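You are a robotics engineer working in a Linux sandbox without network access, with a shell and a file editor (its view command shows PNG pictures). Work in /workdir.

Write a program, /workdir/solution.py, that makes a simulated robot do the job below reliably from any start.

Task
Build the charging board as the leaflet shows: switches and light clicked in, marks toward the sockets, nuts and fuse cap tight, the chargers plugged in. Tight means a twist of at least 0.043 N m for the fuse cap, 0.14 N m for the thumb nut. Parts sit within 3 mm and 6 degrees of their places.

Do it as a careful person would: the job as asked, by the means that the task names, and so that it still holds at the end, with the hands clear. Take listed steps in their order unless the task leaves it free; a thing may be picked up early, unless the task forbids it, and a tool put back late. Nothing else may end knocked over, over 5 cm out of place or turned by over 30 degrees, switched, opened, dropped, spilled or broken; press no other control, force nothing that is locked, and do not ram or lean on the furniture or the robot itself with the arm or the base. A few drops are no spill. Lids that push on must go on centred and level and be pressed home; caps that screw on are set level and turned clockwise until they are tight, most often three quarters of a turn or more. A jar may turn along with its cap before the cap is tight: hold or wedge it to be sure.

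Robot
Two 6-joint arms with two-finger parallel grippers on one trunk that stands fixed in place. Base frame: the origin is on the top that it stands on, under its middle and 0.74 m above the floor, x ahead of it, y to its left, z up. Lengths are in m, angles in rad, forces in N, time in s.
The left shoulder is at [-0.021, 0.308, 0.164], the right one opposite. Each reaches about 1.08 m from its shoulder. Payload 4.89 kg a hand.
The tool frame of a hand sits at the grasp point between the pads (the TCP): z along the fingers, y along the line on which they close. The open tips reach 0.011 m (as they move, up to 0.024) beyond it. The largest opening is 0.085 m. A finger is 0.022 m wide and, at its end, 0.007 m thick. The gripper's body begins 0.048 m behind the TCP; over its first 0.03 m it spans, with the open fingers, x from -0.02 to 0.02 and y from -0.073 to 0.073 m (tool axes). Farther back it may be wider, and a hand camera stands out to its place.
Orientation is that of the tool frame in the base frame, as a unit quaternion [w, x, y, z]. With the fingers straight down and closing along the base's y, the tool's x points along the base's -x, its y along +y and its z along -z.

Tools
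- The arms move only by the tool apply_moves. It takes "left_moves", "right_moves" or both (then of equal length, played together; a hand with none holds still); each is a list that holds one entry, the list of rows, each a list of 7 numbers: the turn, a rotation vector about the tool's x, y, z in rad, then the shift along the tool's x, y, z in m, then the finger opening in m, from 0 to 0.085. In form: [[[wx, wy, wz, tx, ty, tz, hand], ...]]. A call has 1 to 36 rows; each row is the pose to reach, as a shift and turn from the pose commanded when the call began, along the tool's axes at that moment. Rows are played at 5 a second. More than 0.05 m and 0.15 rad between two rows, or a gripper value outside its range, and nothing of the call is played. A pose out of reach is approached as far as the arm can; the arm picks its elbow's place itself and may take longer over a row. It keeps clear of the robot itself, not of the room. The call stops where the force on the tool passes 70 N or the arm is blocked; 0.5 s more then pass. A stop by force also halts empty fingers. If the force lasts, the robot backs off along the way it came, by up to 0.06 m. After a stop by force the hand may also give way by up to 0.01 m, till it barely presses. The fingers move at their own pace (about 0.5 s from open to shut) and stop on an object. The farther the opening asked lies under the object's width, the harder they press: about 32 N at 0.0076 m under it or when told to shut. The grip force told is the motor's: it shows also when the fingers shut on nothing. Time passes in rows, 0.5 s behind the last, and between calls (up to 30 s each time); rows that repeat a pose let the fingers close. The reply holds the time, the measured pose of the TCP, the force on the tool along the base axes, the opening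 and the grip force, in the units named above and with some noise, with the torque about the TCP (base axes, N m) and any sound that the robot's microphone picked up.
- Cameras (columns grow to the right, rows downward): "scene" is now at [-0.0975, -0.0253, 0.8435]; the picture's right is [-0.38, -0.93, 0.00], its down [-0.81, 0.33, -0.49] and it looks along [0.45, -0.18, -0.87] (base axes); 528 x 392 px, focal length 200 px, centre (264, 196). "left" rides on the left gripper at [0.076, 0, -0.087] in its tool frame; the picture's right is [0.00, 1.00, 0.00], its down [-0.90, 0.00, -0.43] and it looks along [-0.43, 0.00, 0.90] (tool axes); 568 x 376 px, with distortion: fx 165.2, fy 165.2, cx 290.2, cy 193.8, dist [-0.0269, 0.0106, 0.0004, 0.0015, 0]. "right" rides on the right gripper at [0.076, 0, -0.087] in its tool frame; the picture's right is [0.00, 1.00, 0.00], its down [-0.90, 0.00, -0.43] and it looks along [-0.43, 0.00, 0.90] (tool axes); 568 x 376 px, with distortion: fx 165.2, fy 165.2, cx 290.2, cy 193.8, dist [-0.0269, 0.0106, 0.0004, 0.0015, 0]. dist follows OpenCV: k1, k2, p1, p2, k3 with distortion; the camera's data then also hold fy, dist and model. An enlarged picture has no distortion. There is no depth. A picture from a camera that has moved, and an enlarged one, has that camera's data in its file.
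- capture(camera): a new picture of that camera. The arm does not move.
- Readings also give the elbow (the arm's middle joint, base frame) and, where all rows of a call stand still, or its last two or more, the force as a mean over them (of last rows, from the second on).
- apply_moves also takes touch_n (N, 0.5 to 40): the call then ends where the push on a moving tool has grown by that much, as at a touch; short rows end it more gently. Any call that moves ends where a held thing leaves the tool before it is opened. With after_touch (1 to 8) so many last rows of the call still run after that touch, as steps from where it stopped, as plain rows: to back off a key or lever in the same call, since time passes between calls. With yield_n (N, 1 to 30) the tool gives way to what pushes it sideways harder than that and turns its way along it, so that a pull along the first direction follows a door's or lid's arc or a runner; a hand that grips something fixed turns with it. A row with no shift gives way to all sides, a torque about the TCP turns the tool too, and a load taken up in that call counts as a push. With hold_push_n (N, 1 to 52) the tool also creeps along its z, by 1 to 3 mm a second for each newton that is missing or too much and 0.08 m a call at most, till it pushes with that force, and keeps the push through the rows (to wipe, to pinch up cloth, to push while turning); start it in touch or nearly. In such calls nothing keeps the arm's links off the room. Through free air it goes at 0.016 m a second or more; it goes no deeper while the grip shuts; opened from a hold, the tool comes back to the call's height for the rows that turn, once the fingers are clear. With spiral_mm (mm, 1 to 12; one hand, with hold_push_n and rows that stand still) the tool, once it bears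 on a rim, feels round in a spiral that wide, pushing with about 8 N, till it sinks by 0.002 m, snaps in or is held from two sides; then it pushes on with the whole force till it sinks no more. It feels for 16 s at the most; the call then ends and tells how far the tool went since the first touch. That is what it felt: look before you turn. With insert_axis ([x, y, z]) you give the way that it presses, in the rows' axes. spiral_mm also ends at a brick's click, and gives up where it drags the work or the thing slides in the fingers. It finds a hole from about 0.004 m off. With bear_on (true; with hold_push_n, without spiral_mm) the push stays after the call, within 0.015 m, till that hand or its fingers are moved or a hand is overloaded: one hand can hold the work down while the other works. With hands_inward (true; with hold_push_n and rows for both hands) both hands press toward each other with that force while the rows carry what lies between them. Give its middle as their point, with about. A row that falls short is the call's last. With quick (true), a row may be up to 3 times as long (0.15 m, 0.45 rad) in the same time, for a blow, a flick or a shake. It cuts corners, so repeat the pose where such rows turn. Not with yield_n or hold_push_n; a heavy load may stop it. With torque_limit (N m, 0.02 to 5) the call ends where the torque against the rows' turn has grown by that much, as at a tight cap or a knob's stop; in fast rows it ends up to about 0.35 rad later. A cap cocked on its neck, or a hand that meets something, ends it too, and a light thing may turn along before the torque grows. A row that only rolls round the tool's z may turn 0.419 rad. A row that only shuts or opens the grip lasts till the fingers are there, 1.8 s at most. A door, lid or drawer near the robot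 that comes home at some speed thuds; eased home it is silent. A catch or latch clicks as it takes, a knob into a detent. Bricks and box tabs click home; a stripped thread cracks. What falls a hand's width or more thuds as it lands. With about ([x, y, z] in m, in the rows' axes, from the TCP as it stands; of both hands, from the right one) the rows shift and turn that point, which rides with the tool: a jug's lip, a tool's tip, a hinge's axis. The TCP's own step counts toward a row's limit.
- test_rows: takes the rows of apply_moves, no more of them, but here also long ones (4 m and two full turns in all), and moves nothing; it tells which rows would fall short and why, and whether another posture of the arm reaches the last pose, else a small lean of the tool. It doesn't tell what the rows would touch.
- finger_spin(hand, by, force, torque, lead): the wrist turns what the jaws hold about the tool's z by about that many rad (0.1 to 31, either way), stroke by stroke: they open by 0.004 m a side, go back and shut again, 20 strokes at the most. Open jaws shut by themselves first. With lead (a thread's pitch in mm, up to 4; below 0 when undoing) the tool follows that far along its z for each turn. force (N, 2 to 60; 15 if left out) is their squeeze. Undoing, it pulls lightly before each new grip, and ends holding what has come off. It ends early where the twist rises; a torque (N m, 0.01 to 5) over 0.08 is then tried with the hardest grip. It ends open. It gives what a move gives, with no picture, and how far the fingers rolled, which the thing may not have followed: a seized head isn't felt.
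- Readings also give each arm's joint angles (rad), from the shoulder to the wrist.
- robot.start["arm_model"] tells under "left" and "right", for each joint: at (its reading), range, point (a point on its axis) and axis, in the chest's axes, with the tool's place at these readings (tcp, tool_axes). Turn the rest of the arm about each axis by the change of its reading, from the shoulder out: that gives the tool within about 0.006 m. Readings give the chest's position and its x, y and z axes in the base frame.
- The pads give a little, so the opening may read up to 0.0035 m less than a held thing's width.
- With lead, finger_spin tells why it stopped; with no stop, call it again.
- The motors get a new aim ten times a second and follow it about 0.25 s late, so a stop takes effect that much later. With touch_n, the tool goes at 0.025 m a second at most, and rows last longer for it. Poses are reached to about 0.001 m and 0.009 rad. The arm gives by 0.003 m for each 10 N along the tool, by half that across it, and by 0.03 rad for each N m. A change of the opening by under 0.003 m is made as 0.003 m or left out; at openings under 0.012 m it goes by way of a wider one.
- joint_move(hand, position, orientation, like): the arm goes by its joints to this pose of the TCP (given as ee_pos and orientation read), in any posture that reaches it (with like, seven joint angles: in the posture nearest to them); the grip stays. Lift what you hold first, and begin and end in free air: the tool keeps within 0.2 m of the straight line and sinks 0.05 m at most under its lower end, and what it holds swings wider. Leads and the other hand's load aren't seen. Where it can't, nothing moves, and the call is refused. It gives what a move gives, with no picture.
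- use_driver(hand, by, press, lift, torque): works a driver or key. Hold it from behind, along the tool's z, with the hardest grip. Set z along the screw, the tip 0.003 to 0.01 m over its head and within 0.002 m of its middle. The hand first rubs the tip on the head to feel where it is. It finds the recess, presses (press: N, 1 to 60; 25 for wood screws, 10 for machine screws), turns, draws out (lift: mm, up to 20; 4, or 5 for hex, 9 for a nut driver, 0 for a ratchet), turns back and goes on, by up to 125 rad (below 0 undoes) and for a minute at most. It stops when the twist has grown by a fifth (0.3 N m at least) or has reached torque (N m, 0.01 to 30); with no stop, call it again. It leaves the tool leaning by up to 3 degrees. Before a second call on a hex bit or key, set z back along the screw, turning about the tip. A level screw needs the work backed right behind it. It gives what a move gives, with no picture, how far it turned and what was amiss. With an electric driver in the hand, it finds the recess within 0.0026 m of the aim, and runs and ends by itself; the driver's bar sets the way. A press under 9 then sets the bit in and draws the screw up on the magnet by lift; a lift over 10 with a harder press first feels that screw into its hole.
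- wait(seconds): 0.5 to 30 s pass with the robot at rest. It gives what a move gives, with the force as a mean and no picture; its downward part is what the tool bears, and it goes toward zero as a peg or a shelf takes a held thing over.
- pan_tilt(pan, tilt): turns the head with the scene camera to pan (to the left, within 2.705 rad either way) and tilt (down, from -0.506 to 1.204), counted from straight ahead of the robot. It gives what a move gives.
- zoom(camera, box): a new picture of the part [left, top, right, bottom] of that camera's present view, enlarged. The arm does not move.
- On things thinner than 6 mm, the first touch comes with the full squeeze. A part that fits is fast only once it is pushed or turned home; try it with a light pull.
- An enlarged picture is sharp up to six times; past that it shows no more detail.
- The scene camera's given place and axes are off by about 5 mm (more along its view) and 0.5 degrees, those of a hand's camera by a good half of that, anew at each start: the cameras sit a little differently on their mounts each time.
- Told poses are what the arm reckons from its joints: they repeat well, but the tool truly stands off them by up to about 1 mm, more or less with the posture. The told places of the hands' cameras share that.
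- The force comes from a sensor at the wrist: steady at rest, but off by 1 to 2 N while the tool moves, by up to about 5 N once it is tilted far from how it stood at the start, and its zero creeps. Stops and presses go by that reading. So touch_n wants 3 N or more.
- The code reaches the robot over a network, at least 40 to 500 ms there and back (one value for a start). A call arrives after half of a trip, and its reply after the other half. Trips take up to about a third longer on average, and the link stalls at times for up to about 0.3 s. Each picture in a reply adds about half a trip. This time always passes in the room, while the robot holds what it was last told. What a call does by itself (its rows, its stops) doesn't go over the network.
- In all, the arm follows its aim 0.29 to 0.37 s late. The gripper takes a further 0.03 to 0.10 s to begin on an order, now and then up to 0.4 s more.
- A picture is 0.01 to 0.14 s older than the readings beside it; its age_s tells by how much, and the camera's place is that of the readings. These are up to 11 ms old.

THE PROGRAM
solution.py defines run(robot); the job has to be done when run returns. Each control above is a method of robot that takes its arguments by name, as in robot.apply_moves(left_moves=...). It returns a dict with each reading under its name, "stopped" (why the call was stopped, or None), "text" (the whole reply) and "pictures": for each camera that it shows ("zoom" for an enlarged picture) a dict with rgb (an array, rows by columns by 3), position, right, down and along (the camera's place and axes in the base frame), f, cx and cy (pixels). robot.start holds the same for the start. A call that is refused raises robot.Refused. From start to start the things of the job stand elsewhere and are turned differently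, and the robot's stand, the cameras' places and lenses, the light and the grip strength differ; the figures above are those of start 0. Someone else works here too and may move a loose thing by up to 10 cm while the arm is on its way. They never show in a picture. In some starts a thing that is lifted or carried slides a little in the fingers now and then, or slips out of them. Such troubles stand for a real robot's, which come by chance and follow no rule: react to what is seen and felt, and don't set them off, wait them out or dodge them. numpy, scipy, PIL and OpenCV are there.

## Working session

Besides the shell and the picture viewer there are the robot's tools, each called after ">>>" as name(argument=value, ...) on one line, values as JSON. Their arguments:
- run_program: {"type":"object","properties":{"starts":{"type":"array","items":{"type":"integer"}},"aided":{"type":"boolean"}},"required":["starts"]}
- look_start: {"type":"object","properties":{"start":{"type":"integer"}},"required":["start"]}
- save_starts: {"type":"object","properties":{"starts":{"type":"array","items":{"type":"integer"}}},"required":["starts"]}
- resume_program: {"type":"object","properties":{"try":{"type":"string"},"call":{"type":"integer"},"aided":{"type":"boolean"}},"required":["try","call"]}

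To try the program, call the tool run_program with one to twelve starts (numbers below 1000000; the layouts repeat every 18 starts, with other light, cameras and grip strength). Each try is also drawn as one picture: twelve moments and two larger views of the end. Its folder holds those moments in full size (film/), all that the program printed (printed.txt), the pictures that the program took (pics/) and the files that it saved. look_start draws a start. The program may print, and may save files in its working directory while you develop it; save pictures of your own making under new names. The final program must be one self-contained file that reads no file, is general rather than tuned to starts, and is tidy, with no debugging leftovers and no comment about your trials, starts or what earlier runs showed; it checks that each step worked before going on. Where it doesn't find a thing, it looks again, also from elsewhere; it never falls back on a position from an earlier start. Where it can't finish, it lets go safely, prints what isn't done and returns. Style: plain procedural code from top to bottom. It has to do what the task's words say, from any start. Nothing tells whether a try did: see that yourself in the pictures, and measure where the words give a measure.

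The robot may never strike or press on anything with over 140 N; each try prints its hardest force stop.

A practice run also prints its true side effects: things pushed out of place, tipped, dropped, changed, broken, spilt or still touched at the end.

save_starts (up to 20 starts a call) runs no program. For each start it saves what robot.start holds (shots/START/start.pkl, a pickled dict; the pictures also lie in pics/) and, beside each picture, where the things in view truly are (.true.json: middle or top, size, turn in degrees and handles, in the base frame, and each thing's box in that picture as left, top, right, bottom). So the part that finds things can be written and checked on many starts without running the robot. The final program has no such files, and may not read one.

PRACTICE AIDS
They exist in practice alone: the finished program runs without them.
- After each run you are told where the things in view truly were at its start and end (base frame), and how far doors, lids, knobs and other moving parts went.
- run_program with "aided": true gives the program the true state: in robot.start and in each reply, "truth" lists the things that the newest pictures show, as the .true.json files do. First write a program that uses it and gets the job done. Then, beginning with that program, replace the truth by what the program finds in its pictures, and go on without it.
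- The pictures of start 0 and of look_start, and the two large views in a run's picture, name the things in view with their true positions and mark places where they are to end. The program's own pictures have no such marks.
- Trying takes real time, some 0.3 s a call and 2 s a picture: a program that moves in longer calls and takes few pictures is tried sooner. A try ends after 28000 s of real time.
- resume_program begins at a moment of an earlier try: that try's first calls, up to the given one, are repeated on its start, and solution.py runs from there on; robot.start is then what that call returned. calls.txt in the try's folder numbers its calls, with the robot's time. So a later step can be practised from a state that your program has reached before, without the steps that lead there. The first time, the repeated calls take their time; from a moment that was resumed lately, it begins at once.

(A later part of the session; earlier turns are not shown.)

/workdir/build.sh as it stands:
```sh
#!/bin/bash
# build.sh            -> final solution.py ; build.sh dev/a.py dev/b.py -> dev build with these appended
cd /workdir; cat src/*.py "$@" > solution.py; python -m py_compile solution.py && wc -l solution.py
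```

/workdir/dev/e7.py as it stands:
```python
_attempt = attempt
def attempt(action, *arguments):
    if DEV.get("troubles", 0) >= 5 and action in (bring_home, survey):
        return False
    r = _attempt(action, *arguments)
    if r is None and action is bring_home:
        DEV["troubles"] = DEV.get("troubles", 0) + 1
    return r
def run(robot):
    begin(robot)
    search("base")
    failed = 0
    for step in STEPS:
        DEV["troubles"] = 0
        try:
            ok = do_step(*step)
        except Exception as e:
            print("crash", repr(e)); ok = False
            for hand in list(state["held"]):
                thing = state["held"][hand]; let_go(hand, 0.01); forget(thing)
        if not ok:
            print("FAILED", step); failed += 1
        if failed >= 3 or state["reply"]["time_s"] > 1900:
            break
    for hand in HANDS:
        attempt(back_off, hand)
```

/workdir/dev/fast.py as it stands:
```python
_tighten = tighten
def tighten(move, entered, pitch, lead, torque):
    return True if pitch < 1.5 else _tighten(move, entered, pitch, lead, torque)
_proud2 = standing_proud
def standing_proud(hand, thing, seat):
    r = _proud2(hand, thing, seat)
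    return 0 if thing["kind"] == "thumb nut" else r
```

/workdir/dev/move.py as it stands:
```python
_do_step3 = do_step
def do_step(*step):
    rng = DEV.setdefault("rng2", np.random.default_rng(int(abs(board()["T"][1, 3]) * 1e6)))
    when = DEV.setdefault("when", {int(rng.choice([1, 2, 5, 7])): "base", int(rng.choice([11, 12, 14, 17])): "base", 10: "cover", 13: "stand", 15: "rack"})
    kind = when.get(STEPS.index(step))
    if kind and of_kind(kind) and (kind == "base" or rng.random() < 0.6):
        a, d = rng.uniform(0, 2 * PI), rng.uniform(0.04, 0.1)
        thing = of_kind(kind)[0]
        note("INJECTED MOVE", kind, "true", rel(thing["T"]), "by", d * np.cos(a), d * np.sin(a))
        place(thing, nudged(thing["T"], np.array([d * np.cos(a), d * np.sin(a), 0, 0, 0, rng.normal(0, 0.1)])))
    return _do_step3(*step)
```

```bash
cd /workdir && cp -r src tmp/src_027 && ./build.sh dev/debug.py
```

```text
2372 solution.py
```

>>> run_program(starts=[61,65,68,71])

```text
start 61: the program ran to its end; ended at 1296 s after 560 calls; force stops 0; side effects: none; picture: runs/027_start61/film.png
truly, at the start (base frame, m): charging board base middle [0.322, -0.507, 0.026], turned 62.0 degrees; socket module middle [0.222, -0.369, 0.015], turned -113.0 degrees; socket module middle [0.073, -0.083, 0.015], turned -91.0 degrees; socket module middle [0.153, -0.251, 0.015], turned -26.0 degrees; socket module middle [0.245, -0.018, 0.015], turned 50.0 degrees; board cover middle [0.486, -0.175, 0.011], turned -45.0 degrees; fuse middle [0.604, -0.458, 0.017], turned -38.0 degrees; small switch middle [0.437, -0.278, 0.011], turned -30.0 degrees; small switch middle [0.182, -0.077, 0.011], turned -76.0 degrees; small switch middle [0.341, -0.206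, 0.011], turned -178.0 degrees; small switch middle [0.232, 0.057, 0.011], turned 169.0 degrees; main switch middle [0.26, -0.259, 0.017], turned -6.0 degrees; pilot light middle [0.518, -0.559, 0.007], turned -87.0 degrees; thumb nut middle [0.477, -0.628, 0.009], turned -131.0 degrees; thumb nut middle [0.794, -0.462, 0.009], turned 38.0 degrees; fuse cap middle [0.735, -0.285, 0.01], turned -159.0 degrees
truly, at the end (base frame, m): charging board base middle [0.321, -0.506, 0.026], turned 62.0 degrees; socket module middle [0.263, -0.545, 0.033], turned 62.0 degrees; socket module middle [0.32, -0.439, 0.033], turned 62.0 degrees; socket module middle [0.292, -0.492, 0.033], turned 62.0 degrees; socket module middle [0.349, -0.386, 0.033], turned 62.0 degrees; board cover middle [0.321, -0.508, 0.047], turned 62.0 degrees; fuse middle [0.237, -0.593, 0.045], turned -54.0 degrees; small switch middle [0.325, -0.578, 0.035], turned 62.0 degrees; small switch middle [0.382, -0.472, 0.035], turned 62.0 degrees; small switch middle [0.353, -0.525, 0.035], turned 62.0 degrees; small switch middle [0.41, -0.419, 0.035], turned 62.0 degrees; main switch middle [0.3, -0.623, 0.035], turned 61.0 degrees; pilot light middle [0.286, -0.667, 0.036], turned -39.0 degrees; thumb nut middle [0.242, -0.645, 0.052], turned 134.0 degrees; thumb nut middle [0.399, -0.369, 0.052], turned 54.0 degrees; fuse cap middle [0.237, -0.593, 0.055], turned 139.0 degrees
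socket at (-60, 33) mm
socket at (0, 33) mm
socket at (60, 33) mm
socket at (120, 33) mm
main switch at (-112, -37) mm
small switch at (-60, -37) mm
small switch at (0, -37) mm
small switch at (60, -37) mm
small switch at (120, -37) mm
pilot light at (-157, -45) mm
cover at (0, 0) mm
thumb nut at (-159, 4) mm
thumb nut at (159, -4) mm
fuse at (-115, 33) mm
fuse cap at (-115, 33) mm
white charger at (-60, 33) mm
black charger at (0, 33) mm
black charger at (60, 33) mm
white charger at (120, 33) mm
the board is built

start 65: the program ran to its end; ended at 1504 s after 671 calls; force stops 0; side effects: none; picture: runs/027_start65/film.png
truly, at the start (base frame, m): charging board base middle [0.294, -0.273, 0.026], turned -45.0 degrees; socket module middle [0.163, -0.36, 0.015], turned -40.0 degrees; socket module middle [0.078, -0.279, 0.015], turned -48.0 degrees; socket module middle [0.169, -0.047, 0.015], turned 150.0 degrees; socket module middle [0.044, -0.167, 0.015], turned 30.0 degrees; board cover middle [0.454, -0.195, 0.011], turned -40.0 degrees; fuse middle [0.469, -0.439, 0.017], turned -56.0 degrees; small switch middle [-0.059, -0.204, 0.011], turned -136.0 degrees; small switch middle [0.277, 0.093, 0.011], turned -154.0 degrees; small switch middle [0.072, -0.063, 0.011], turned 56.0 degrees; small switch middle [-0.035, 0.12, 0.011], turned -156.0 degrees; main switch middle [0.265, 0.016, 0.017], turned -37.0 degrees; pilot light middle [0.314, -0.437, 0.007], turned -69.0 degrees; thumb nut middle [0.279, -0.485, 0.009], turned -70.0 degrees; thumb nut middle [0.363, -0.492, 0.009], turned 121.0 degrees; fuse cap middle [0.413, -0.477, 0.01], turned -133.0 degrees
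truly, at the end (base frame, m): charging board base middle [0.294, -0.273, 0.026], turned -45.0 degrees; socket module middle [0.36, -0.291, 0.033], turned -45.0 degrees; socket module middle [0.402, -0.333, 0.033], turned -45.0 degrees; board cover middle [0.293, -0.271, 0.047], turned -45.0 degrees; fuse middle [0.235, -0.167, 0.045], turned -14.0 degrees; small switch middle [0.309, -0.341, 0.035], turned -45.0 degrees; small switch middle [0.225, -0.256, 0.035], turned -45.0 degrees; small switch middle [0.352, -0.383, 0.035], turned -45.0 degrees; small switch middle [0.267, -0.298, 0.035], turned -45.0 degrees; main switch middle [0.188, -0.219, 0.035], turned -45.0 degrees; pilot light middle [0.15, -0.193, 0.035], turned -106.0 degrees; thumb nut middle [0.183, -0.157, 0.052], turned -72.0 degrees; thumb nut middle [0.403, -0.387, 0.052], turned 132.0 degrees; fuse cap middle [0.235, -0.167, 0.055], turned -61.0 degrees; phone charger middle [0.402, -0.333, 0.054], turned -45.0 degrees; phone charger middle [0.317, -0.248, 0.054], turned -45.0 degrees
socket at (-60, 33) mm
socket at (0, 33) mm
socket at (60, 33) mm
socket at (120, 33) mm
main switch at (-112, -37) mm
small switch at (-60, -37) mm
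  trouble: the right arm finds no way
small switch at (0, -37) mm
small switch at (60, -37) mm
small switch at (120, -37) mm
pilot light at (-157, -45) mm
cover at (0, 0) mm
thumb nut at (-159, 4) mm
thumb nut at (159, -4) mm
  trouble: the fingers missed the thumb nut
  trouble: the thumb nut is not where it was seen
fuse at (-115, 33) mm
fuse cap at (-115, 33) mm
white charger at (-60, 33) mm
black charger at (0, 33) mm
black charger at (60, 33) mm
white charger at (120, 33) mm
the board is built

start 68: the program ran to its end; ended at 1269 s after 512 calls; force stops 0; side effects: none; picture: runs/027_start68/film.png
truly, at the start (base frame, m): charging board base middle [0.324, 0.475, 0.026], turned -57.0 degrees; socket module middle [0.421, 0.624, 0.015], turned -12.0 degrees; socket module middle [0.886, 0.461, 0.015], turned 24.0 degrees; socket module middle [0.73, 0.389, 0.015], turned -124.0 degrees; socket module middle [0.358, 0.736, 0.015], turned -139.0 degrees; board cover middle [0.471, 0.236, 0.011], turned -135.0 degrees; small switch middle [0.587, 0.473, 0.011], turned 176.0 degrees; small switch middle [0.501, 0.508, 0.011], turned 24.0 degrees; small switch middle [0.673, 0.455, 0.011], turned 104.0 degrees; small switch middle [0.635, 0.396, 0.011], turned 125.0 degrees; main switch middle [0.801, 0.517, 0.017], turned -111.0 degrees; pilot light middle [0.65, 0.268, 0.007], turned -159.0 degrees; thumb nut middle [0.035, 0.087, 0.009], turned -71.0 degrees; thumb nut middle [0.289, 0.306, 0.009], turned -30.0 degrees; fuse cap middle [0.27, 0.101, 0.01], turned 165.0 degrees; phone charger middle [0.286, 0.217, 0.021], turned 70.0 degrees
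truly, at the end (base frame, m): charging board base middle [0.322, 0.473, 0.026], turned -57.0 degrees; socket module middle [0.316, 0.543, 0.033], turned -57.0 degrees; socket module middle [0.416, 0.392, 0.033], turned -57.0 degrees; socket module middle [0.349, 0.493, 0.033], turned -57.0 degrees; board cover middle [0.322, 0.475, 0.047], turned -57.0 degrees; small switch middle [0.29, 0.454, 0.035], turned -57.0 degrees; small switch middle [0.257, 0.504, 0.035], turned -56.0 degrees; small switch middle [0.357, 0.354, 0.035], turned -57.0 degrees; small switch middle [0.324, 0.404, 0.035], turned -57.0 degrees; main switch middle [0.229, 0.547, 0.035], turned -57.0 degrees; pilot light middle [0.197, 0.58, 0.035], turned -117.0 degrees; thumb nut middle [0.406, 0.339, 0.052], turned -53.0 degrees; thumb nut middle [0.237, 0.609, 0.052], turned -24.0 degrees; phone charger middle [0.316, 0.543, 0.054], turned -57.0 degrees; phone charger middle [0.349, 0.493, 0.054], turned -57.0 degrees; phone charger middle [0.382, 0.443, 0.054], turned -57.0 degrees
socket at (-60, 33) mm
socket at (0, 33) mm
socket at (60, 33) mm
socket at (120, 33) mm
main switch at (-112, -37) mm
small switch at (-60, -37) mm
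small switch at (0, -37) mm
small switch at (60, -37) mm
small switch at (120, -37) mm
pilot light at (-157, -45) mm
cover at (0, 0) mm
thumb nut at (-159, 4) mm
thumb nut at (159, -4) mm
fuse at (-115, 33) mm
fuse cap at (-115, 33) mm
white charger at (-60, 33) mm
black charger at (0, 33) mm
black charger at (60, 33) mm
white charger at (120, 33) mm
the board is built

start 71: the program ran to its end; ended at 1519 s after 639 calls; force stops 0; side effects: none; picture: runs/027_start71/film.png
truly, at the start (base frame, m): charging board base middle [0.364, 0.334, 0.026], turned -134.0 degrees; socket module middle [0.258, 0.487, 0.015], turned -170.0 degrees; socket module middle [0.288, 0.648, 0.015], turned -143.0 degrees; socket module middle [0.711, 0.346, 0.015], turned 36.0 degrees; socket module middle [0.485, 0.561, 0.015], turned 111.0 degrees; board cover middle [0.486, 0.208, 0.011], turned -142.0 degrees; fuse middle [0.26, 0.096, 0.017], turned -108.0 degrees; small switch middle [0.393, 0.714, 0.011], turned 4.0 degrees; small switch middle [0.593, 0.421, 0.011], turned -133.0 degrees; small switch middle [0.664, 0.48, 0.011], turned -124.0 degrees; small switch middle [0.58, 0.597, 0.011], turned -128.0 degrees; main switch middle [0.81, 0.615, 0.017], turned -132.0 degrees; pilot light middle [0.018, 0.12, 0.007], turned -1.0 degrees; thumb nut middle [-0.001, 0.256, 0.009], turned -56.0 degrees; thumb nut middle [0.344, 0.027, 0.009], turned 51.0 degrees; fuse cap middle [0.064, 0.061, 0.01], turned -47.0 degrees
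truly, at the end (base frame, m): charging board base middle [0.365, 0.334, 0.026], turned -134.0 degrees; socket module middle [0.432, 0.355, 0.033], turned -134.0 degrees; socket module middle [0.347, 0.269, 0.033], turned -134.0 degrees; socket module middle [0.305, 0.226, 0.033], turned -134.0 degrees; socket module middle [0.39, 0.312, 0.033], turned -134.0 degrees; board cover middle [0.365, 0.335, 0.047], turned -134.0 degrees; fuse middle [0.469, 0.394, 0.045], turned -44.0 degrees; small switch middle [0.255, 0.275, 0.035], turned -134.0 degrees; small switch middle [0.381, 0.404, 0.035], turned -134.0 degrees; small switch middle [0.339, 0.361, 0.035], turned -134.0 degrees; small switch middle [0.297, 0.318, 0.035], turned -134.0 degrees; main switch middle [0.417, 0.441, 0.035], turned -134.0 degrees; thumb nut middle [0.251, 0.224, 0.052], turned -105.0 degrees; thumb nut middle [0.479, 0.446, 0.052], turned 79.0 degrees; phone charger middle [0.305, 0.226, 0.054], turned -134.0 degrees; phone charger middle [0.39, 0.312, 0.054], turned -134.0 degrees
socket at (-60, 33) mm
  trouble: the right arm did not arrive: stopped in row 5 (right hand): the held thing left the tool; the commanded pose is now the measured one
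socket at (0, 33) mm
socket at (60, 33) mm
  trouble: the left arm did not arrive: stopped in row 15 (left hand): the held thing left the tool; the commanded pose is now the measured one
socket at (120, 33) mm
main switch at (-112, -37) mm
small switch at (-60, -37) mm
small switch at (0, -37) mm
small switch at (60, -37) mm
small switch at (120, -37) mm
pilot light at (-157, -45) mm
cover at (0, 0) mm
thumb nut at (-159, 4) mm
thumb nut at (159, -4) mm
fuse at (-115, 33) mm
fuse cap at (-115, 33) mm
white charger at (-60, 33) mm
black charger at (0, 33) mm
black charger at (60, 33) mm
white charger at (120, 33) mm
the board is built
```

```bash
cd /workdir; grep -E "leant|was blocked|CRASH" runs/027*/log.txt | cut -c1-300; grep -c "wide" runs/027*/log.txt; for r in 61 65 68 71; do ls runs/027_start$r/*wide.jpg 2>/dev/null | wc -l; done; grep -n -B12 -A25 "finds no way" runs/027_start65/log.txt | cut -c1-260
```

```text
runs/027_start61/log.txt:0
runs/027_start65/log.txt:0
runs/027_start68/log.txt:0
runs/027_start71/log.txt:0
0
1
0
2
235-    plan small switch [ 0.0716 -0.0631  0.011 ] 0.8s None
236-    plan small switch [-0.0585 -0.2047  0.011 ] 0.8s ('right', [-0.14, -0.24, 0.0], 'tilt 45', 'up then 1', 'w 38 o 54 cost 6.1')
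237-[156] t=270.2 real=485 test_rows {'right_moves': 28}   every row is in reach
238-[157] t=277.7 real=491 apply_moves {'right_moves': 23} p=[-0.067  -0.2081  0.0974] F=[-1.0, -1.1, -0.5] M=[0.16, -0.16, 0.07] o=0.0536 g=0.1  
239-[158] t=277.7 real=492 zoom {'camera': 'right', 'box': [210, 187, 372, 295]}   
240-    inspect small switch True at [-0.0584 -0.2048  0.011 ] up [1. 0. 0.] moved [ 0.   -0.11  0.01] rot [-0.09  0.   -0.  ] sup 0.87
241-    plan small switch [-0.0584 -0.2048  0.011 ] 0.7s ('right', [-0.14, -0.24, 0.0], 'tilt 45', 'up then 1', 'w 38 o 54 cost 3.0')
242-[159] t=277.7 real=495 test_rows {'right_moves': 6}   every row is in reach
243-[160] t=283.5 real=499 apply_moves {'right_moves': 7, 'touch_n': 5.0} p=[-0.0684 -0.2071  0.0274] F=[-0.6, -1.5, 0.2] M=[0.18, -0.06, 0.15] o=0.0536 g=0.0  
244-[161] t=285.2 real=501 apply_moves {'right_moves': 1} p=[-0.0684 -0.2071  0.0274] F=[-0.5, -1.5, 0.1] M=[0.19, -0.06, 0.16] o=0.038 g=44.5  
245-[162] t=285.2 real=502 zoom {'camera': 'right', 'box': [221, 183, 362, 277]}   
246-    took small switch in hand [-0.01 -0.23  0.14] rot [-0.02  0.    0.06] sup 0.72 
247:    PRINT   trouble: the right arm finds no way
248-[163] t=285.2 real=502 test_rows {'right_moves': 14}   every row is in reach
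249-[164] t=288.0 real=506 apply_moves {'right_moves': 8} p=[-0.0685 -0.2074  0.1065] F=[-0.3, -1.4, -0.7] M=[0.17, -0.11, 0.13] o=0.038 g=44.7  
250-[165] t=292.4 real=513 apply_moves {'right_moves': 7, 'touch_n': 3.0} p=[-0.0682 -0.2075  0.0273] F=[-0.7, -1.2, 0.6] M=[0.2, -0.09, 0.12] o=0.038 g=45.0 STOP stopped in row 7 (right hand): the force on the tool changed by as much as was asked; the command
251-    off [ 41.79 -97.43  10.98] rot [-54.75 -77.32 -54.71]
252-[166] t=293.6 real=515 apply_moves {'right_moves': 1} p=[-0.0682 -0.2076  0.0273] F=[-0.4, -1.0, 0.2] M=[0.12, -0.04, 0.11] o=0.0496 g=0.0  
253-[167] t=294.9 real=517 apply_moves {'right_moves': 3} p=[-0.0679 -0.2079  0.0727] F=[-0.2, -1.2, -0.6] M=[0.16, -0.1, 0.11] o=0.0496 g=0.2  
254-    plan small switch [ 0.0716 -0.0631  0.011 ] 0.7s None
255-    plan small switch [0.2759 0.0927 0.011 ] 1.1s ('right', [0.22, -0.04, 0.0], 'tilt 38', 'up then 1', 'w 38 o 54 cost 4.9')
256-[168] t=294.9 real=524 test_rows {'right_moves': 22}   every row is in reach
257-[169] t=305.9 real=533 apply_moves {'right_moves': 34} p=[0.2676 0.092  0.0987] F=[-0.9, -1.6, -0.2] M=[0.19, -0.14, 0.14] o=0.0536 g=0.0  
258-[170] t=305.9 real=534 zoom {'camera': 'right', 'box': [205, 78, 376, 192]}   
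259-    inspect small switch True at [0.2768 0.0914 0.011 ] up [1. 0. 0.] moved [-0.   -1.59 -0.78] rot [-0.96 -0.   -0.  ] sup 0.92
260-    plan small switch [0.2768 0.0914 0.011 ] 1.1s ('right', [0.22, -0.04, 0.0], 'tilt 38', 'up then 1', 'w 38 o 54 cost 2.1')
261-[171] t=305.9 real=538 test_rows {'right_moves': 6}   every row is in reach
262-[172] t=312.1 real=543 apply_moves {'right_moves': 7, 'touch_n': 5.0} p=[0.2678 0.0915 0.0283] F=[-0.4, -1.3, 0.0] M=[0.17, -0.06, 0.12] o=0.0536 g=0.0  
263-[173] t=313.8 real=545 apply_moves {'right_moves': 1} p=[0.2678 0.0915 0.0284] F=[-0.4, -1.2, 0.9] M=[0.15, -0.02, 0.11] o=0.038 g=44.4  
264-[174] t=313.8 real=547 zoom {'camera': 'right', 'box': [237, 180, 345, 252]}   
265-    took small switch in hand [ 0.48 -0.8   0.21] rot [ 0.01  0.1  -0.07] sup 0.87 
266-[175] t=313.8 real=548 test_rows {'left_moves': 10}   every row is in reach
267-[176] t=317.3 real=553 apply_moves {'left_moves': 10} p=[0.3752 0.1412 0.4995] F=[0.4, -0.7, -0.2] M=[0.11, 0.04, -0.01] o=0.0628 g=0.0  
268-[177] t=317.3 real=554 test_rows {'right_moves': 30}   every row is in reach
269-[178] t=323.0 real=566 apply_moves {'right_moves': 24} p=[ 0.2252 -0.0234  0.105 ] F=[-0.2, -2.0, 0.5] M=[0.29, -0.05, -0.07] o=0.038 g=45.3  
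270-[179] t=323.0 real=567 zoom {'camera': 'right', 'box': [208, 179, 369, 285]}   
271-    sight small switch in hand [ 0.   -0.01 -0.  ] rot [ 0.01  0.12 -0.04] sup 0.84 
272-[180] t=327.6 real=574 apply_moves {'right_moves': 7, 'touch_n': 3.0} p=[ 0.2263 -0.0226  0.027 ] F=[-0.2, -1.8, 2.6] M=[0.21, -0.07, -0.07] o=0.038 g=44.8 STOP stopped in row 7 (right hand): the force on the tool changed by as much as was asked; the comma
```

View /workdir/runs/027_start65/film.png

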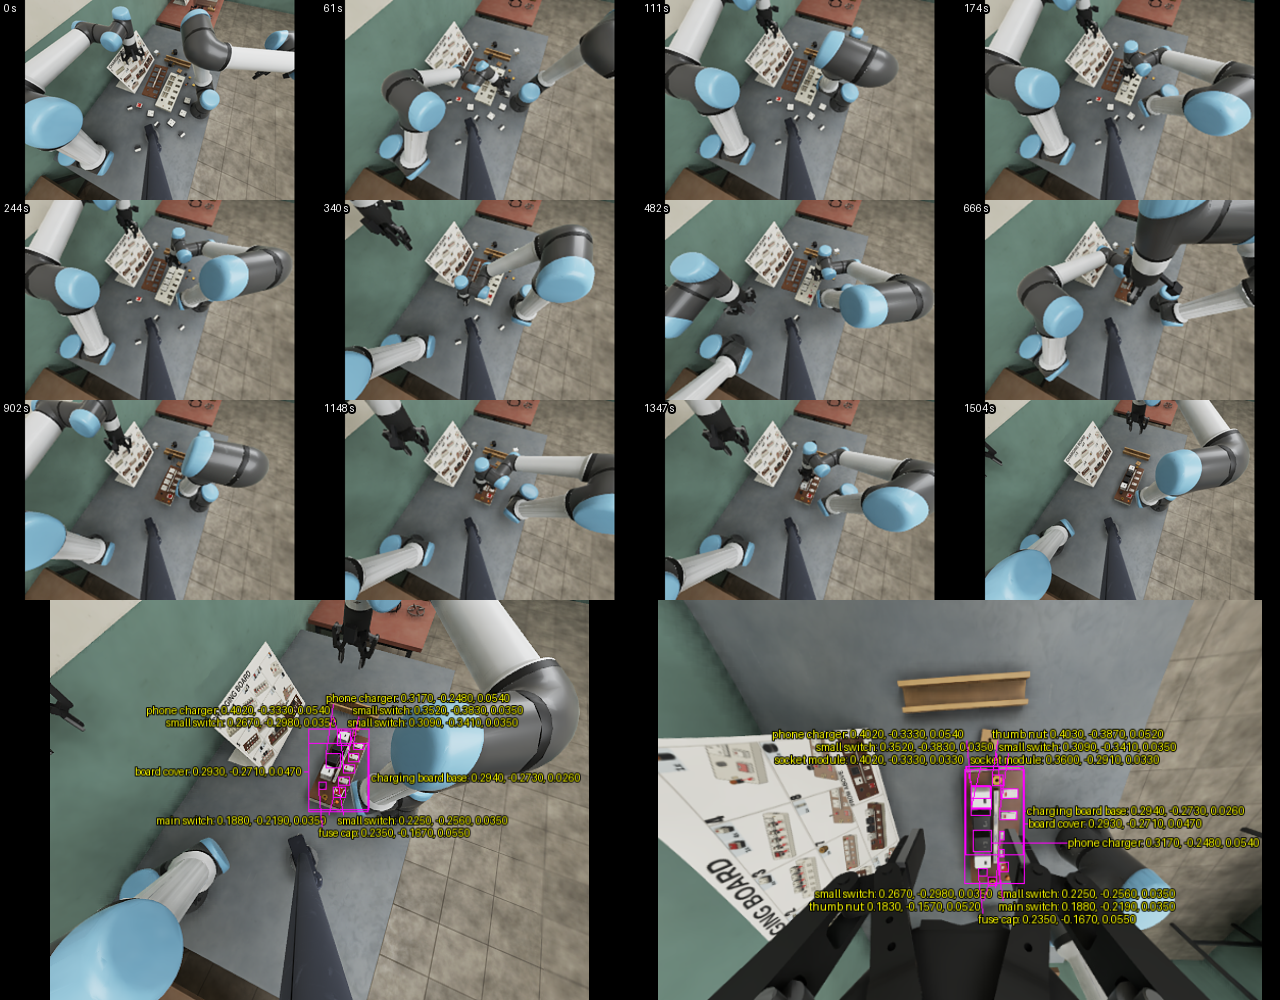

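```bash
cd /workdir && grep -n -B14 -A14 "fingers missed" runs/027_start65/log.txt | cut -c1-230; echo; grep -n -B3 -A22 "PRINT   trouble" runs/027_start71/log.txt | cut -c1-230
```

```text
639-    PRINT thumb nut at (159, -4) mm
640-    plan thumb nut [ 0.3648 -0.4898  0.0085] 0.1s ('right', 'FINAL', 'tilt 0', 'up then 1', 'w 22 o 38 cost 10.0')
641-[420] t=885.9 real=1788 test_rows {'left_moves': 10}   every row is in reach
642-[421] t=889.3 real=1790 apply_moves {'left_moves': 10} p=[ 0.4387 -0.0015  0.3504] F=[0.0, -0.4, -0.6] M=[0.06, -0.02, -0.02] o=0.0604 g=0.1  
643-[422] t=889.3 real=1791 test_rows {'right_moves': 22}   every row is in reach
644-[423] t=893.5 real=1796 apply_moves {'right_moves': 17} p=[ 0.3642 -0.4901  0.0947] F=[-0.1, 0.2, 0.4] M=[-0.02, 0.0, -0.01] o=0.0448 g=0.0  
645-[424] t=893.5 real=1797 zoom {'camera': 'right', 'box': [228, 145, 358, 230]}   
646-    inspect thumb nut True at [ 0.3629 -0.4923  0.0085] up [0. 0. 1.] moved [-1.87 -2.52  0.  ] rot [  0.     0.   -10.35] sup 0.96
647-    plan thumb nut [ 0.3629 -0.4923  0.0085] 0.1s ('right', 'FINAL', 'tilt 0', 'up then 1', 'w 22 o 38 cost 3.8')
648-[425] t=893.5 real=1798 test_rows {'right_moves': 7}   every row is in reach
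649-[426] t=898.2 real=1803 apply_moves {'right_moves': 8, 'touch_n': 5.0} p=[ 0.3628 -0.4926  0.0354] F=[-0.1, -0.2, 0.4] M=[0.04, -0.01, 0.01] o=0.0376 g=0.0  
650-[427] t=899.4 real=1804 apply_moves {'right_moves': 1} p=[ 0.3628 -0.4926  0.0354] F=[-0.3, 0.0, 0.6] M=[0.02, -0.04, 0.01] o=0.0 g=36.7  
651-[428] t=900.7 real=1806 apply_moves {'right_moves': 1} p=[ 0.3628 -0.4926  0.0353] F=[-0.3, 0.1, 0.3] M=[0.0, -0.05, 0.01] o=0.038 g=0.0  
652-[429] t=902.0 real=1808 apply_moves {'right_moves': 3} p=[ 0.3634 -0.4929  0.075 ] F=[-0.5, -0.2, -0.3] M=[0.04, -0.07, -0.02] o=0.038 g=0.1  
653:    PRINT   trouble: the fingers missed the thumb nut
654-    plan thumb nut [ 0.3629 -0.4923  0.0085] 0.0s ('right', 'FINAL', 'tilt 0', 'up then 1', 'w 22 o 38 cost 3.7')
655-[430] t=902.0 real=1808 test_rows {'right_moves': 10}   every row is in reach
656-[431] t=903.9 real=1811 apply_moves {'right_moves': 5} p=[ 0.3631 -0.4924  0.1048] F=[-0.5, -0.1, 0.2] M=[0.04, -0.08, -0.02] o=0.0448 g=0.1  
657-[432] t=903.9 real=1812 zoom {'camera': 'right', 'box': [235, 146, 350, 222]}   
658-    inspect thumb nut False at [ 0.3629 -0.4923  0.0085] up [0. 0. 1.] moved [0. 0. 0.] rot [0. 0. 0.] sup 0.00
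659-[433] t=903.9 real=1813 zoom {'camera': 'right', 'box': [28, 19, 540, 357]}   
660-    found [('thumb nut', [0.356, -0.556, 0.009])]
661-    PRINT   trouble: the thumb nut is not where it was seen
662-[434] t=906.2 real=1816 pan_tilt {'pan': -0.389418846705035, 'tilt': 1.2}   
663-[435] t=906.2 real=1816 test_rows {'left_moves': 6}   every row is in reach
664-[436] t=908.3 real=1818 apply_moves {'left_moves': 6} p=[0.3146 0.0828 0.5003] F=[-0.1, -0.9, -0.5] M=[0.13, -0.02, -0.03] o=0.0604 g=0.1  
665-[437] t=908.3 real=1819 test_rows {'right_moves': 26}   every row is in reach
666-[438] t=914.5 real=1826 apply_moves {'right_moves': 26} p=[-0.4138 -0.7277  0.3524] F=[-0.2, -0.2, -0.1] M=[0.05, -0.02, -0.01] o=0.0448 g=0.0  
667-[439] t=914.5 real=1827 capture {'camera': 'scene'}   

40-    took socket in hand [-0.33  0.65  0.64] rot [-0.01 -0.09 -0.07] sup 0.91 
41-[32] t=75.2 real=159 test_rows {'right_moves': 14}   every row is in reach
42-[33] t=77.4 real=161 apply_moves {'right_moves': 8} p=[0.2608 0.4688 0.104 ] F=[-0.4, -0.1, 0.6] M=[-0.01, -0.05, -0.05] o=0.0 g=24.3 STOP stopped in row 5 (right hand): the held thing left the tool; the commanded pose is now t
43:    PRINT   trouble: the right arm did not arrive: stopped in row 5 (right hand): the held thing left the tool; the commanded pose is now the measured one
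44-[34] t=78.9 real=162 apply_moves {'right_moves': 1} p=[0.2608 0.4689 0.1041] F=[-0.5, 0.0, 0.8] M=[-0.02, -0.07, -0.05] o=0.0619 g=0.0  
45-[35] t=80.4 real=163 apply_moves {'right_moves': 3} p=[0.2606 0.4692 0.1489] F=[-1.1, -0.2, -0.3] M=[0.07, -0.14, -0.1] o=0.0619 g=0.1  
46-[36] t=80.4 real=164 test_rows {'right_moves': 4}   every row is in reach
47-[37] t=82.2 real=166 apply_moves {'right_moves': 3} p=[0.2572 0.4088 0.141 ] F=[-0.4, -0.2, 0.6] M=[0.03, -0.04, -0.04] o=0.0852 g=0.0  
48-[38] t=82.2 real=167 zoom {'camera': 'right', 'box': [200, 105, 379, 224]}   
49-[39] t=82.2 real=169 zoom {'camera': 'right', 'box': [28, 19, 540, 357]}   
50-    found []
51-    plan socket [0.2551 0.492  0.015 ] 1.2s ('right', [0.34, 0.52, 0.0], 'tilt 29', 'up then 1', 'w 50 o 66 cost 1.1')
52-[40] t=82.2 real=172 test_rows {'left_moves': 2}   every row is in reach
53-[41] t=86.1 real=174 apply_moves {'left_moves': 2} p=[-0.4135  0.7306  0.3498] F=[0.2, 0.0, -0.4] M=[0.01, 0.04, 0.0] o=0.0852 g=0.1  
54-[42] t=86.1 real=174 test_rows {'right_moves': 8}   every row is in reach
55-[43] t=87.8 real=176 apply_moves {'right_moves': 3} p=[0.2583 0.4754 0.0958] F=[-0.1, -0.5, 0.7] M=[0.03, -0.03, -0.04] o=0.066 g=0.1  
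56-[44] t=87.8 real=177 zoom {'camera': 'right', 'box': [196, 97, 377, 216]}   
57-    inspect socket True at [0.2551 0.4923 0.015 ] up [0. 0. 1.] moved [-0.07 -0.21  0.  ] rot [0.   0.   0.01] sup 0.89
58-    plan socket [0.2551 0.4923 0.015 ] 1.2s ('right', [0.34, 0.52, 0.0], 'tilt 29', 'up then 1', 'w 50 o 66 cost 0.9')
59-[45] t=87.8 real=181 test_rows {'right_moves': 6}   every row is in reach
60-[46] t=94.5 real=186 apply_moves {'right_moves': 7, 'touch_n': 5.0} p=[0.2591 0.4743 0.027 ] F=[0.3, -0.8, 0.0] M=[0.14, 0.05, 0.01] o=0.066 g=0.0  
61-[47] t=96.5 real=189 apply_moves {'right_moves': 1} p=[0.2593 0.4743 0.0275] F=[-0.6, 0.7, 3.4] M=[-0.09, -0.04, -0.03] o=0.0499 g=30.0  
62-[48] t=96.5 real=190 zoom {'camera': 'right', 'box': [226, 185, 350, 267]}   
63-    took socket in hand [0.4  0.61 1.57] rot [-0.03  0.08  0.01] sup 0.92 
64-[49] t=96.5 real=191 test_rows {'left_moves': 2}   every row is in reach
65-[50] t=98.5 real=193 apply_moves {'left_moves': 2} p=[-0.4135  0.7305  0.3499] F=[0.1, 0.0, -0.5] M=[0.01, 0.02, 0.0] o=0.0852 g=0.3  
--
161-    took socket in hand [ 0.4  -0.71  0.44] rot [ 0.03  0.09 -0.23] sup 0.97 
162-[116] t=209.3 real=369 test_rows {'left_moves': 20}   every row is in reach
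163-[117] t=214.0 real=376 apply_moves {'left_moves': 17} p=[0.3679 0.3188 0.1187] F=[0.2, -0.3, -0.2] M=[0.05, 0.04, 0.0] o=0.0 g=23.9 STOP stopped in row 15 (left hand): the held thing left the tool; the commanded pose is now th
164:    PRINT   trouble: the left arm did not arrive: stopped in row 15 (left hand): the held thing left the tool; the commanded pose is now the measured one
165-[118] t=215.5 real=377 apply_moves {'left_moves': 1} p=[0.368  0.3188 0.1185] F=[0.2, 0.0, -0.4] M=[0.02, 0.04, 0.01] o=0.0564 g=0.1  
166-[119] t=216.9 real=379 apply_moves {'left_moves': 3} p=[0.3679 0.3187 0.1635] F=[0.1, 0.0, -1.1] M=[0.0, 0.01, -0.03] o=0.0564 g=0.0  
167-[120] t=216.9 real=379 test_rows {'left_moves': 4}   every row is in reach
168-[121] t=218.7 real=380 apply_moves {'left_moves': 3} p=[0.3681 0.3181 0.1606] F=[0.1, 0.1, -0.2] M=[-0.03, 0.01, 0.01] o=0.0852 g=0.1  
169-[122] t=218.7 real=381 zoom {'camera': 'left', 'box': [176, 93, 391, 235]}   
170-[123] t=218.7 real=387 zoom {'camera': 'left', 'box': [28, 19, 540, 357]}   
171-    found [('socket', [0.38, 0.417, 0.051])]
172-    plan socket [0.3799 0.4173 0.051 ] 0.1s ('left', 'FINAL', 'tilt 0', 'up then 1', 'w 44 o 60 cost 6.4')
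173-[124] t=218.7 real=389 test_rows {'left_moves': 7}   every row is in reach
174-[125] t=224.9 real=391 apply_moves {'left_moves': 4} p=[0.3798 0.4174 0.1083] F=[0.2, -0.4, -0.3] M=[0.06, 0.03, 0.0] o=0.0605 g=0.0  
175-[126] t=224.9 real=392 zoom {'camera': 'left', 'box': [202, 135, 386, 257]}   
176-    inspect socket True at [0.3798 0.4172 0.051 ] up [0. 0. 1.] moved [ 0.17 -0.07  0.  ] rot [0.   0.   0.57] sup 0.97
177-    plan socket [0.3798 0.4172 0.051 ] 0.1s ('left', 'FINAL', 'tilt 0', 'up then 1', 'w 44 o 60 cost 5.9')
178-[127] t=224.9 real=394 test_rows {'left_moves': 4}   every row is in reach
179-[128] t=229.0 real=396 apply_moves {'left_moves': 5, 'touch_n': 5.0} p=[0.3802 0.4176 0.0783] F=[-0.1, -0.3, -0.3] M=[0.05, -0.01, 0.0] o=0.0605 g=0.1  
180-[129] t=231.0 real=399 apply_moves {'left_moves': 1} p=[0.3801 0.4176 0.0786] F=[0.3, 0.0, -0.1] M=[0.02, 0.04, -0.01] o=0.0439 g=30.0  
181-[130] t=231.0 real=400 zoom {'camera': 'left', 'box': [216, 164, 369, 266]}   
182-    took socket in hand [-0.17 -0.67  0.04] rot [-0.    0.06 -0.07] sup 0.95 
183-[131] t=231.0 real=401 test_rows {'left_moves': 12}   every row is in reach
184-[132] t=234.3 real=406 apply_moves {'left_moves': 9} p=[0.3462 0.2687 0.1184] F=[0.5, 0.0, -0.9] M=[0.01, 0.07, 0.0] o=0.0439 g=29.4  
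185-[133] t=234.3 real=408 zoom {'camera': 'left', 'box': [193, 137, 386, 265]}   
186-    sight socket in hand [-0.03 -0.03  0.01] rot [ 0.02  0.01 -0.04] sup 1.00 carrier moved [-0.15  0.08  0.  ] rot [ 0.    0.   -0.03] sup 0.99
```

```bash
cd /workdir && ls runs/027_start61/film/ && cat tmp/mont.py && for r in 61 65 68 71; do echo $r; grep "proud" runs/027_start$r/log.txt | awk '{printf "%s ", $0}' | sed 's/  */ /g; s/proud//g'; echo; done
```

```text
00_0s.png
01_76s.png
02_114s.png
03_146s.png
04_209s.png
05_292s.png
06_410s.png
07_568s.png
08_821s.png
09_968s.png
10_1149s.png
11_1296s.png
import sys, numpy as np
from PIL import Image
out=sys.argv[1]; n=int(sys.argv[2]); fs=sys.argv[3:]
ims=[Image.open(f).convert('RGB') for f in fs]
w=max(i.width for i in ims); h=max(i.height for i in ims)
M=Image.new('RGB',(w*n,h*((len(ims)+n-1)//n)))
for k,i in enumerate(ims): M.paste(i,((k%n)*w,(k//n)*h))
M.save(out)
61
  socket 0.2 sup 0.95  socket 0.3 sup 0.99  socket 0.4 sup 0.96  socket -0.0 sup 1.00  main switch 0.0 sup 0.96  small switch -0.2 sup 1.00  small switch -0.2 sup 1.00  small switch -0.3 sup 1.00  small switch -0.2 sup 1.00  pilot light 1.1 sup 0.97  cover -0.4 sup 0.90  thumb nut -0.1 sup 0.81  thumb nut -2.0 sup 0.38  fuse -0.2 sup 0.93  fuse cap 0.1 sup 0.84  white charger 0.6 sup 0.43  black charger 1.2 sup 0.99  black charger 1.4 sup 0.58  white charger 0.1 sup 0.80 
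65
  socket 0.6 sup 0.99  socket 0.1 sup 0.87  socket -0.0 sup 0.99  socket 0.1 sup 1.00  main switch -0.7 sup 1.00  small switch -0.5 sup 1.00  small switch -0.4 sup 1.00  small switch -0.6 sup 1.00  small switch -0.5 sup 1.00  pilot light 0.7 sup 0.97  cover 3.3 sup 0.68  thumb nut -0.1 sup 0.93  thumb nut -3.5 sup 0.32  fuse 0.5 sup 0.97  fuse cap -0.2 sup 0.98  white charger 0.2 sup 0.97  black charger 0.1 sup 0.80  black charger 0.5 sup 0.99  white charger 0.4 sup 0.95 
68
  socket 0.6 sup 1.00  socket -0.0 sup 0.98  socket 0.3 sup 0.91  socket 0.4 sup 1.00  main switch -0.3 sup 1.00  small switch -0.6 sup 1.00  small switch -0.4 sup 1.00  small switch -0.5 sup 1.00  small switch -0.3 sup 1.00  pilot light 0.7 sup 0.98  cover 1.2 sup 0.83  thumb nut -1.4 sup 0.79  thumb nut -1.7 sup 0.49  fuse -0.1 sup 0.50  fuse cap -0.1 sup 0.96  white charger 0.9 sup 0.75  black charger 1.9 sup 0.70  black charger 1.3 sup 0.73  white charger 0.1 sup 0.67 
71
  socket 0.4 sup 1.00  socket 0.4 sup 1.00  socket 0.3 sup 1.00  socket 0.2 sup 0.94  main switch -0.6 sup 1.00  small switch -0.4 sup 1.00  small switch -0.4 sup 1.00  small switch -0.5 sup 1.00  small switch -0.3 sup 1.00  pilot light 0.6 sup 0.98  cover -0.4 sup 0.80  thumb nut -0.5 sup 0.90  thumb nut -1.0 sup 0.92  fuse -1.3 sup 0.65  fuse cap 0.6 sup 0.96  white charger 0.6 sup 0.48  black charger -1.3 sup 0.39  black charger 0.6 sup 0.94  white charger 0.6 sup 0.85 
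```

```bash
cd /workdir && ./build.sh && cp solution.py tmp/final_027.py && ./build.sh dev/debug.py dev/e7.py dev/fast.py dev/drop.py dev/move.py
```

```text
2228 solution.py
2436 solution.py
```

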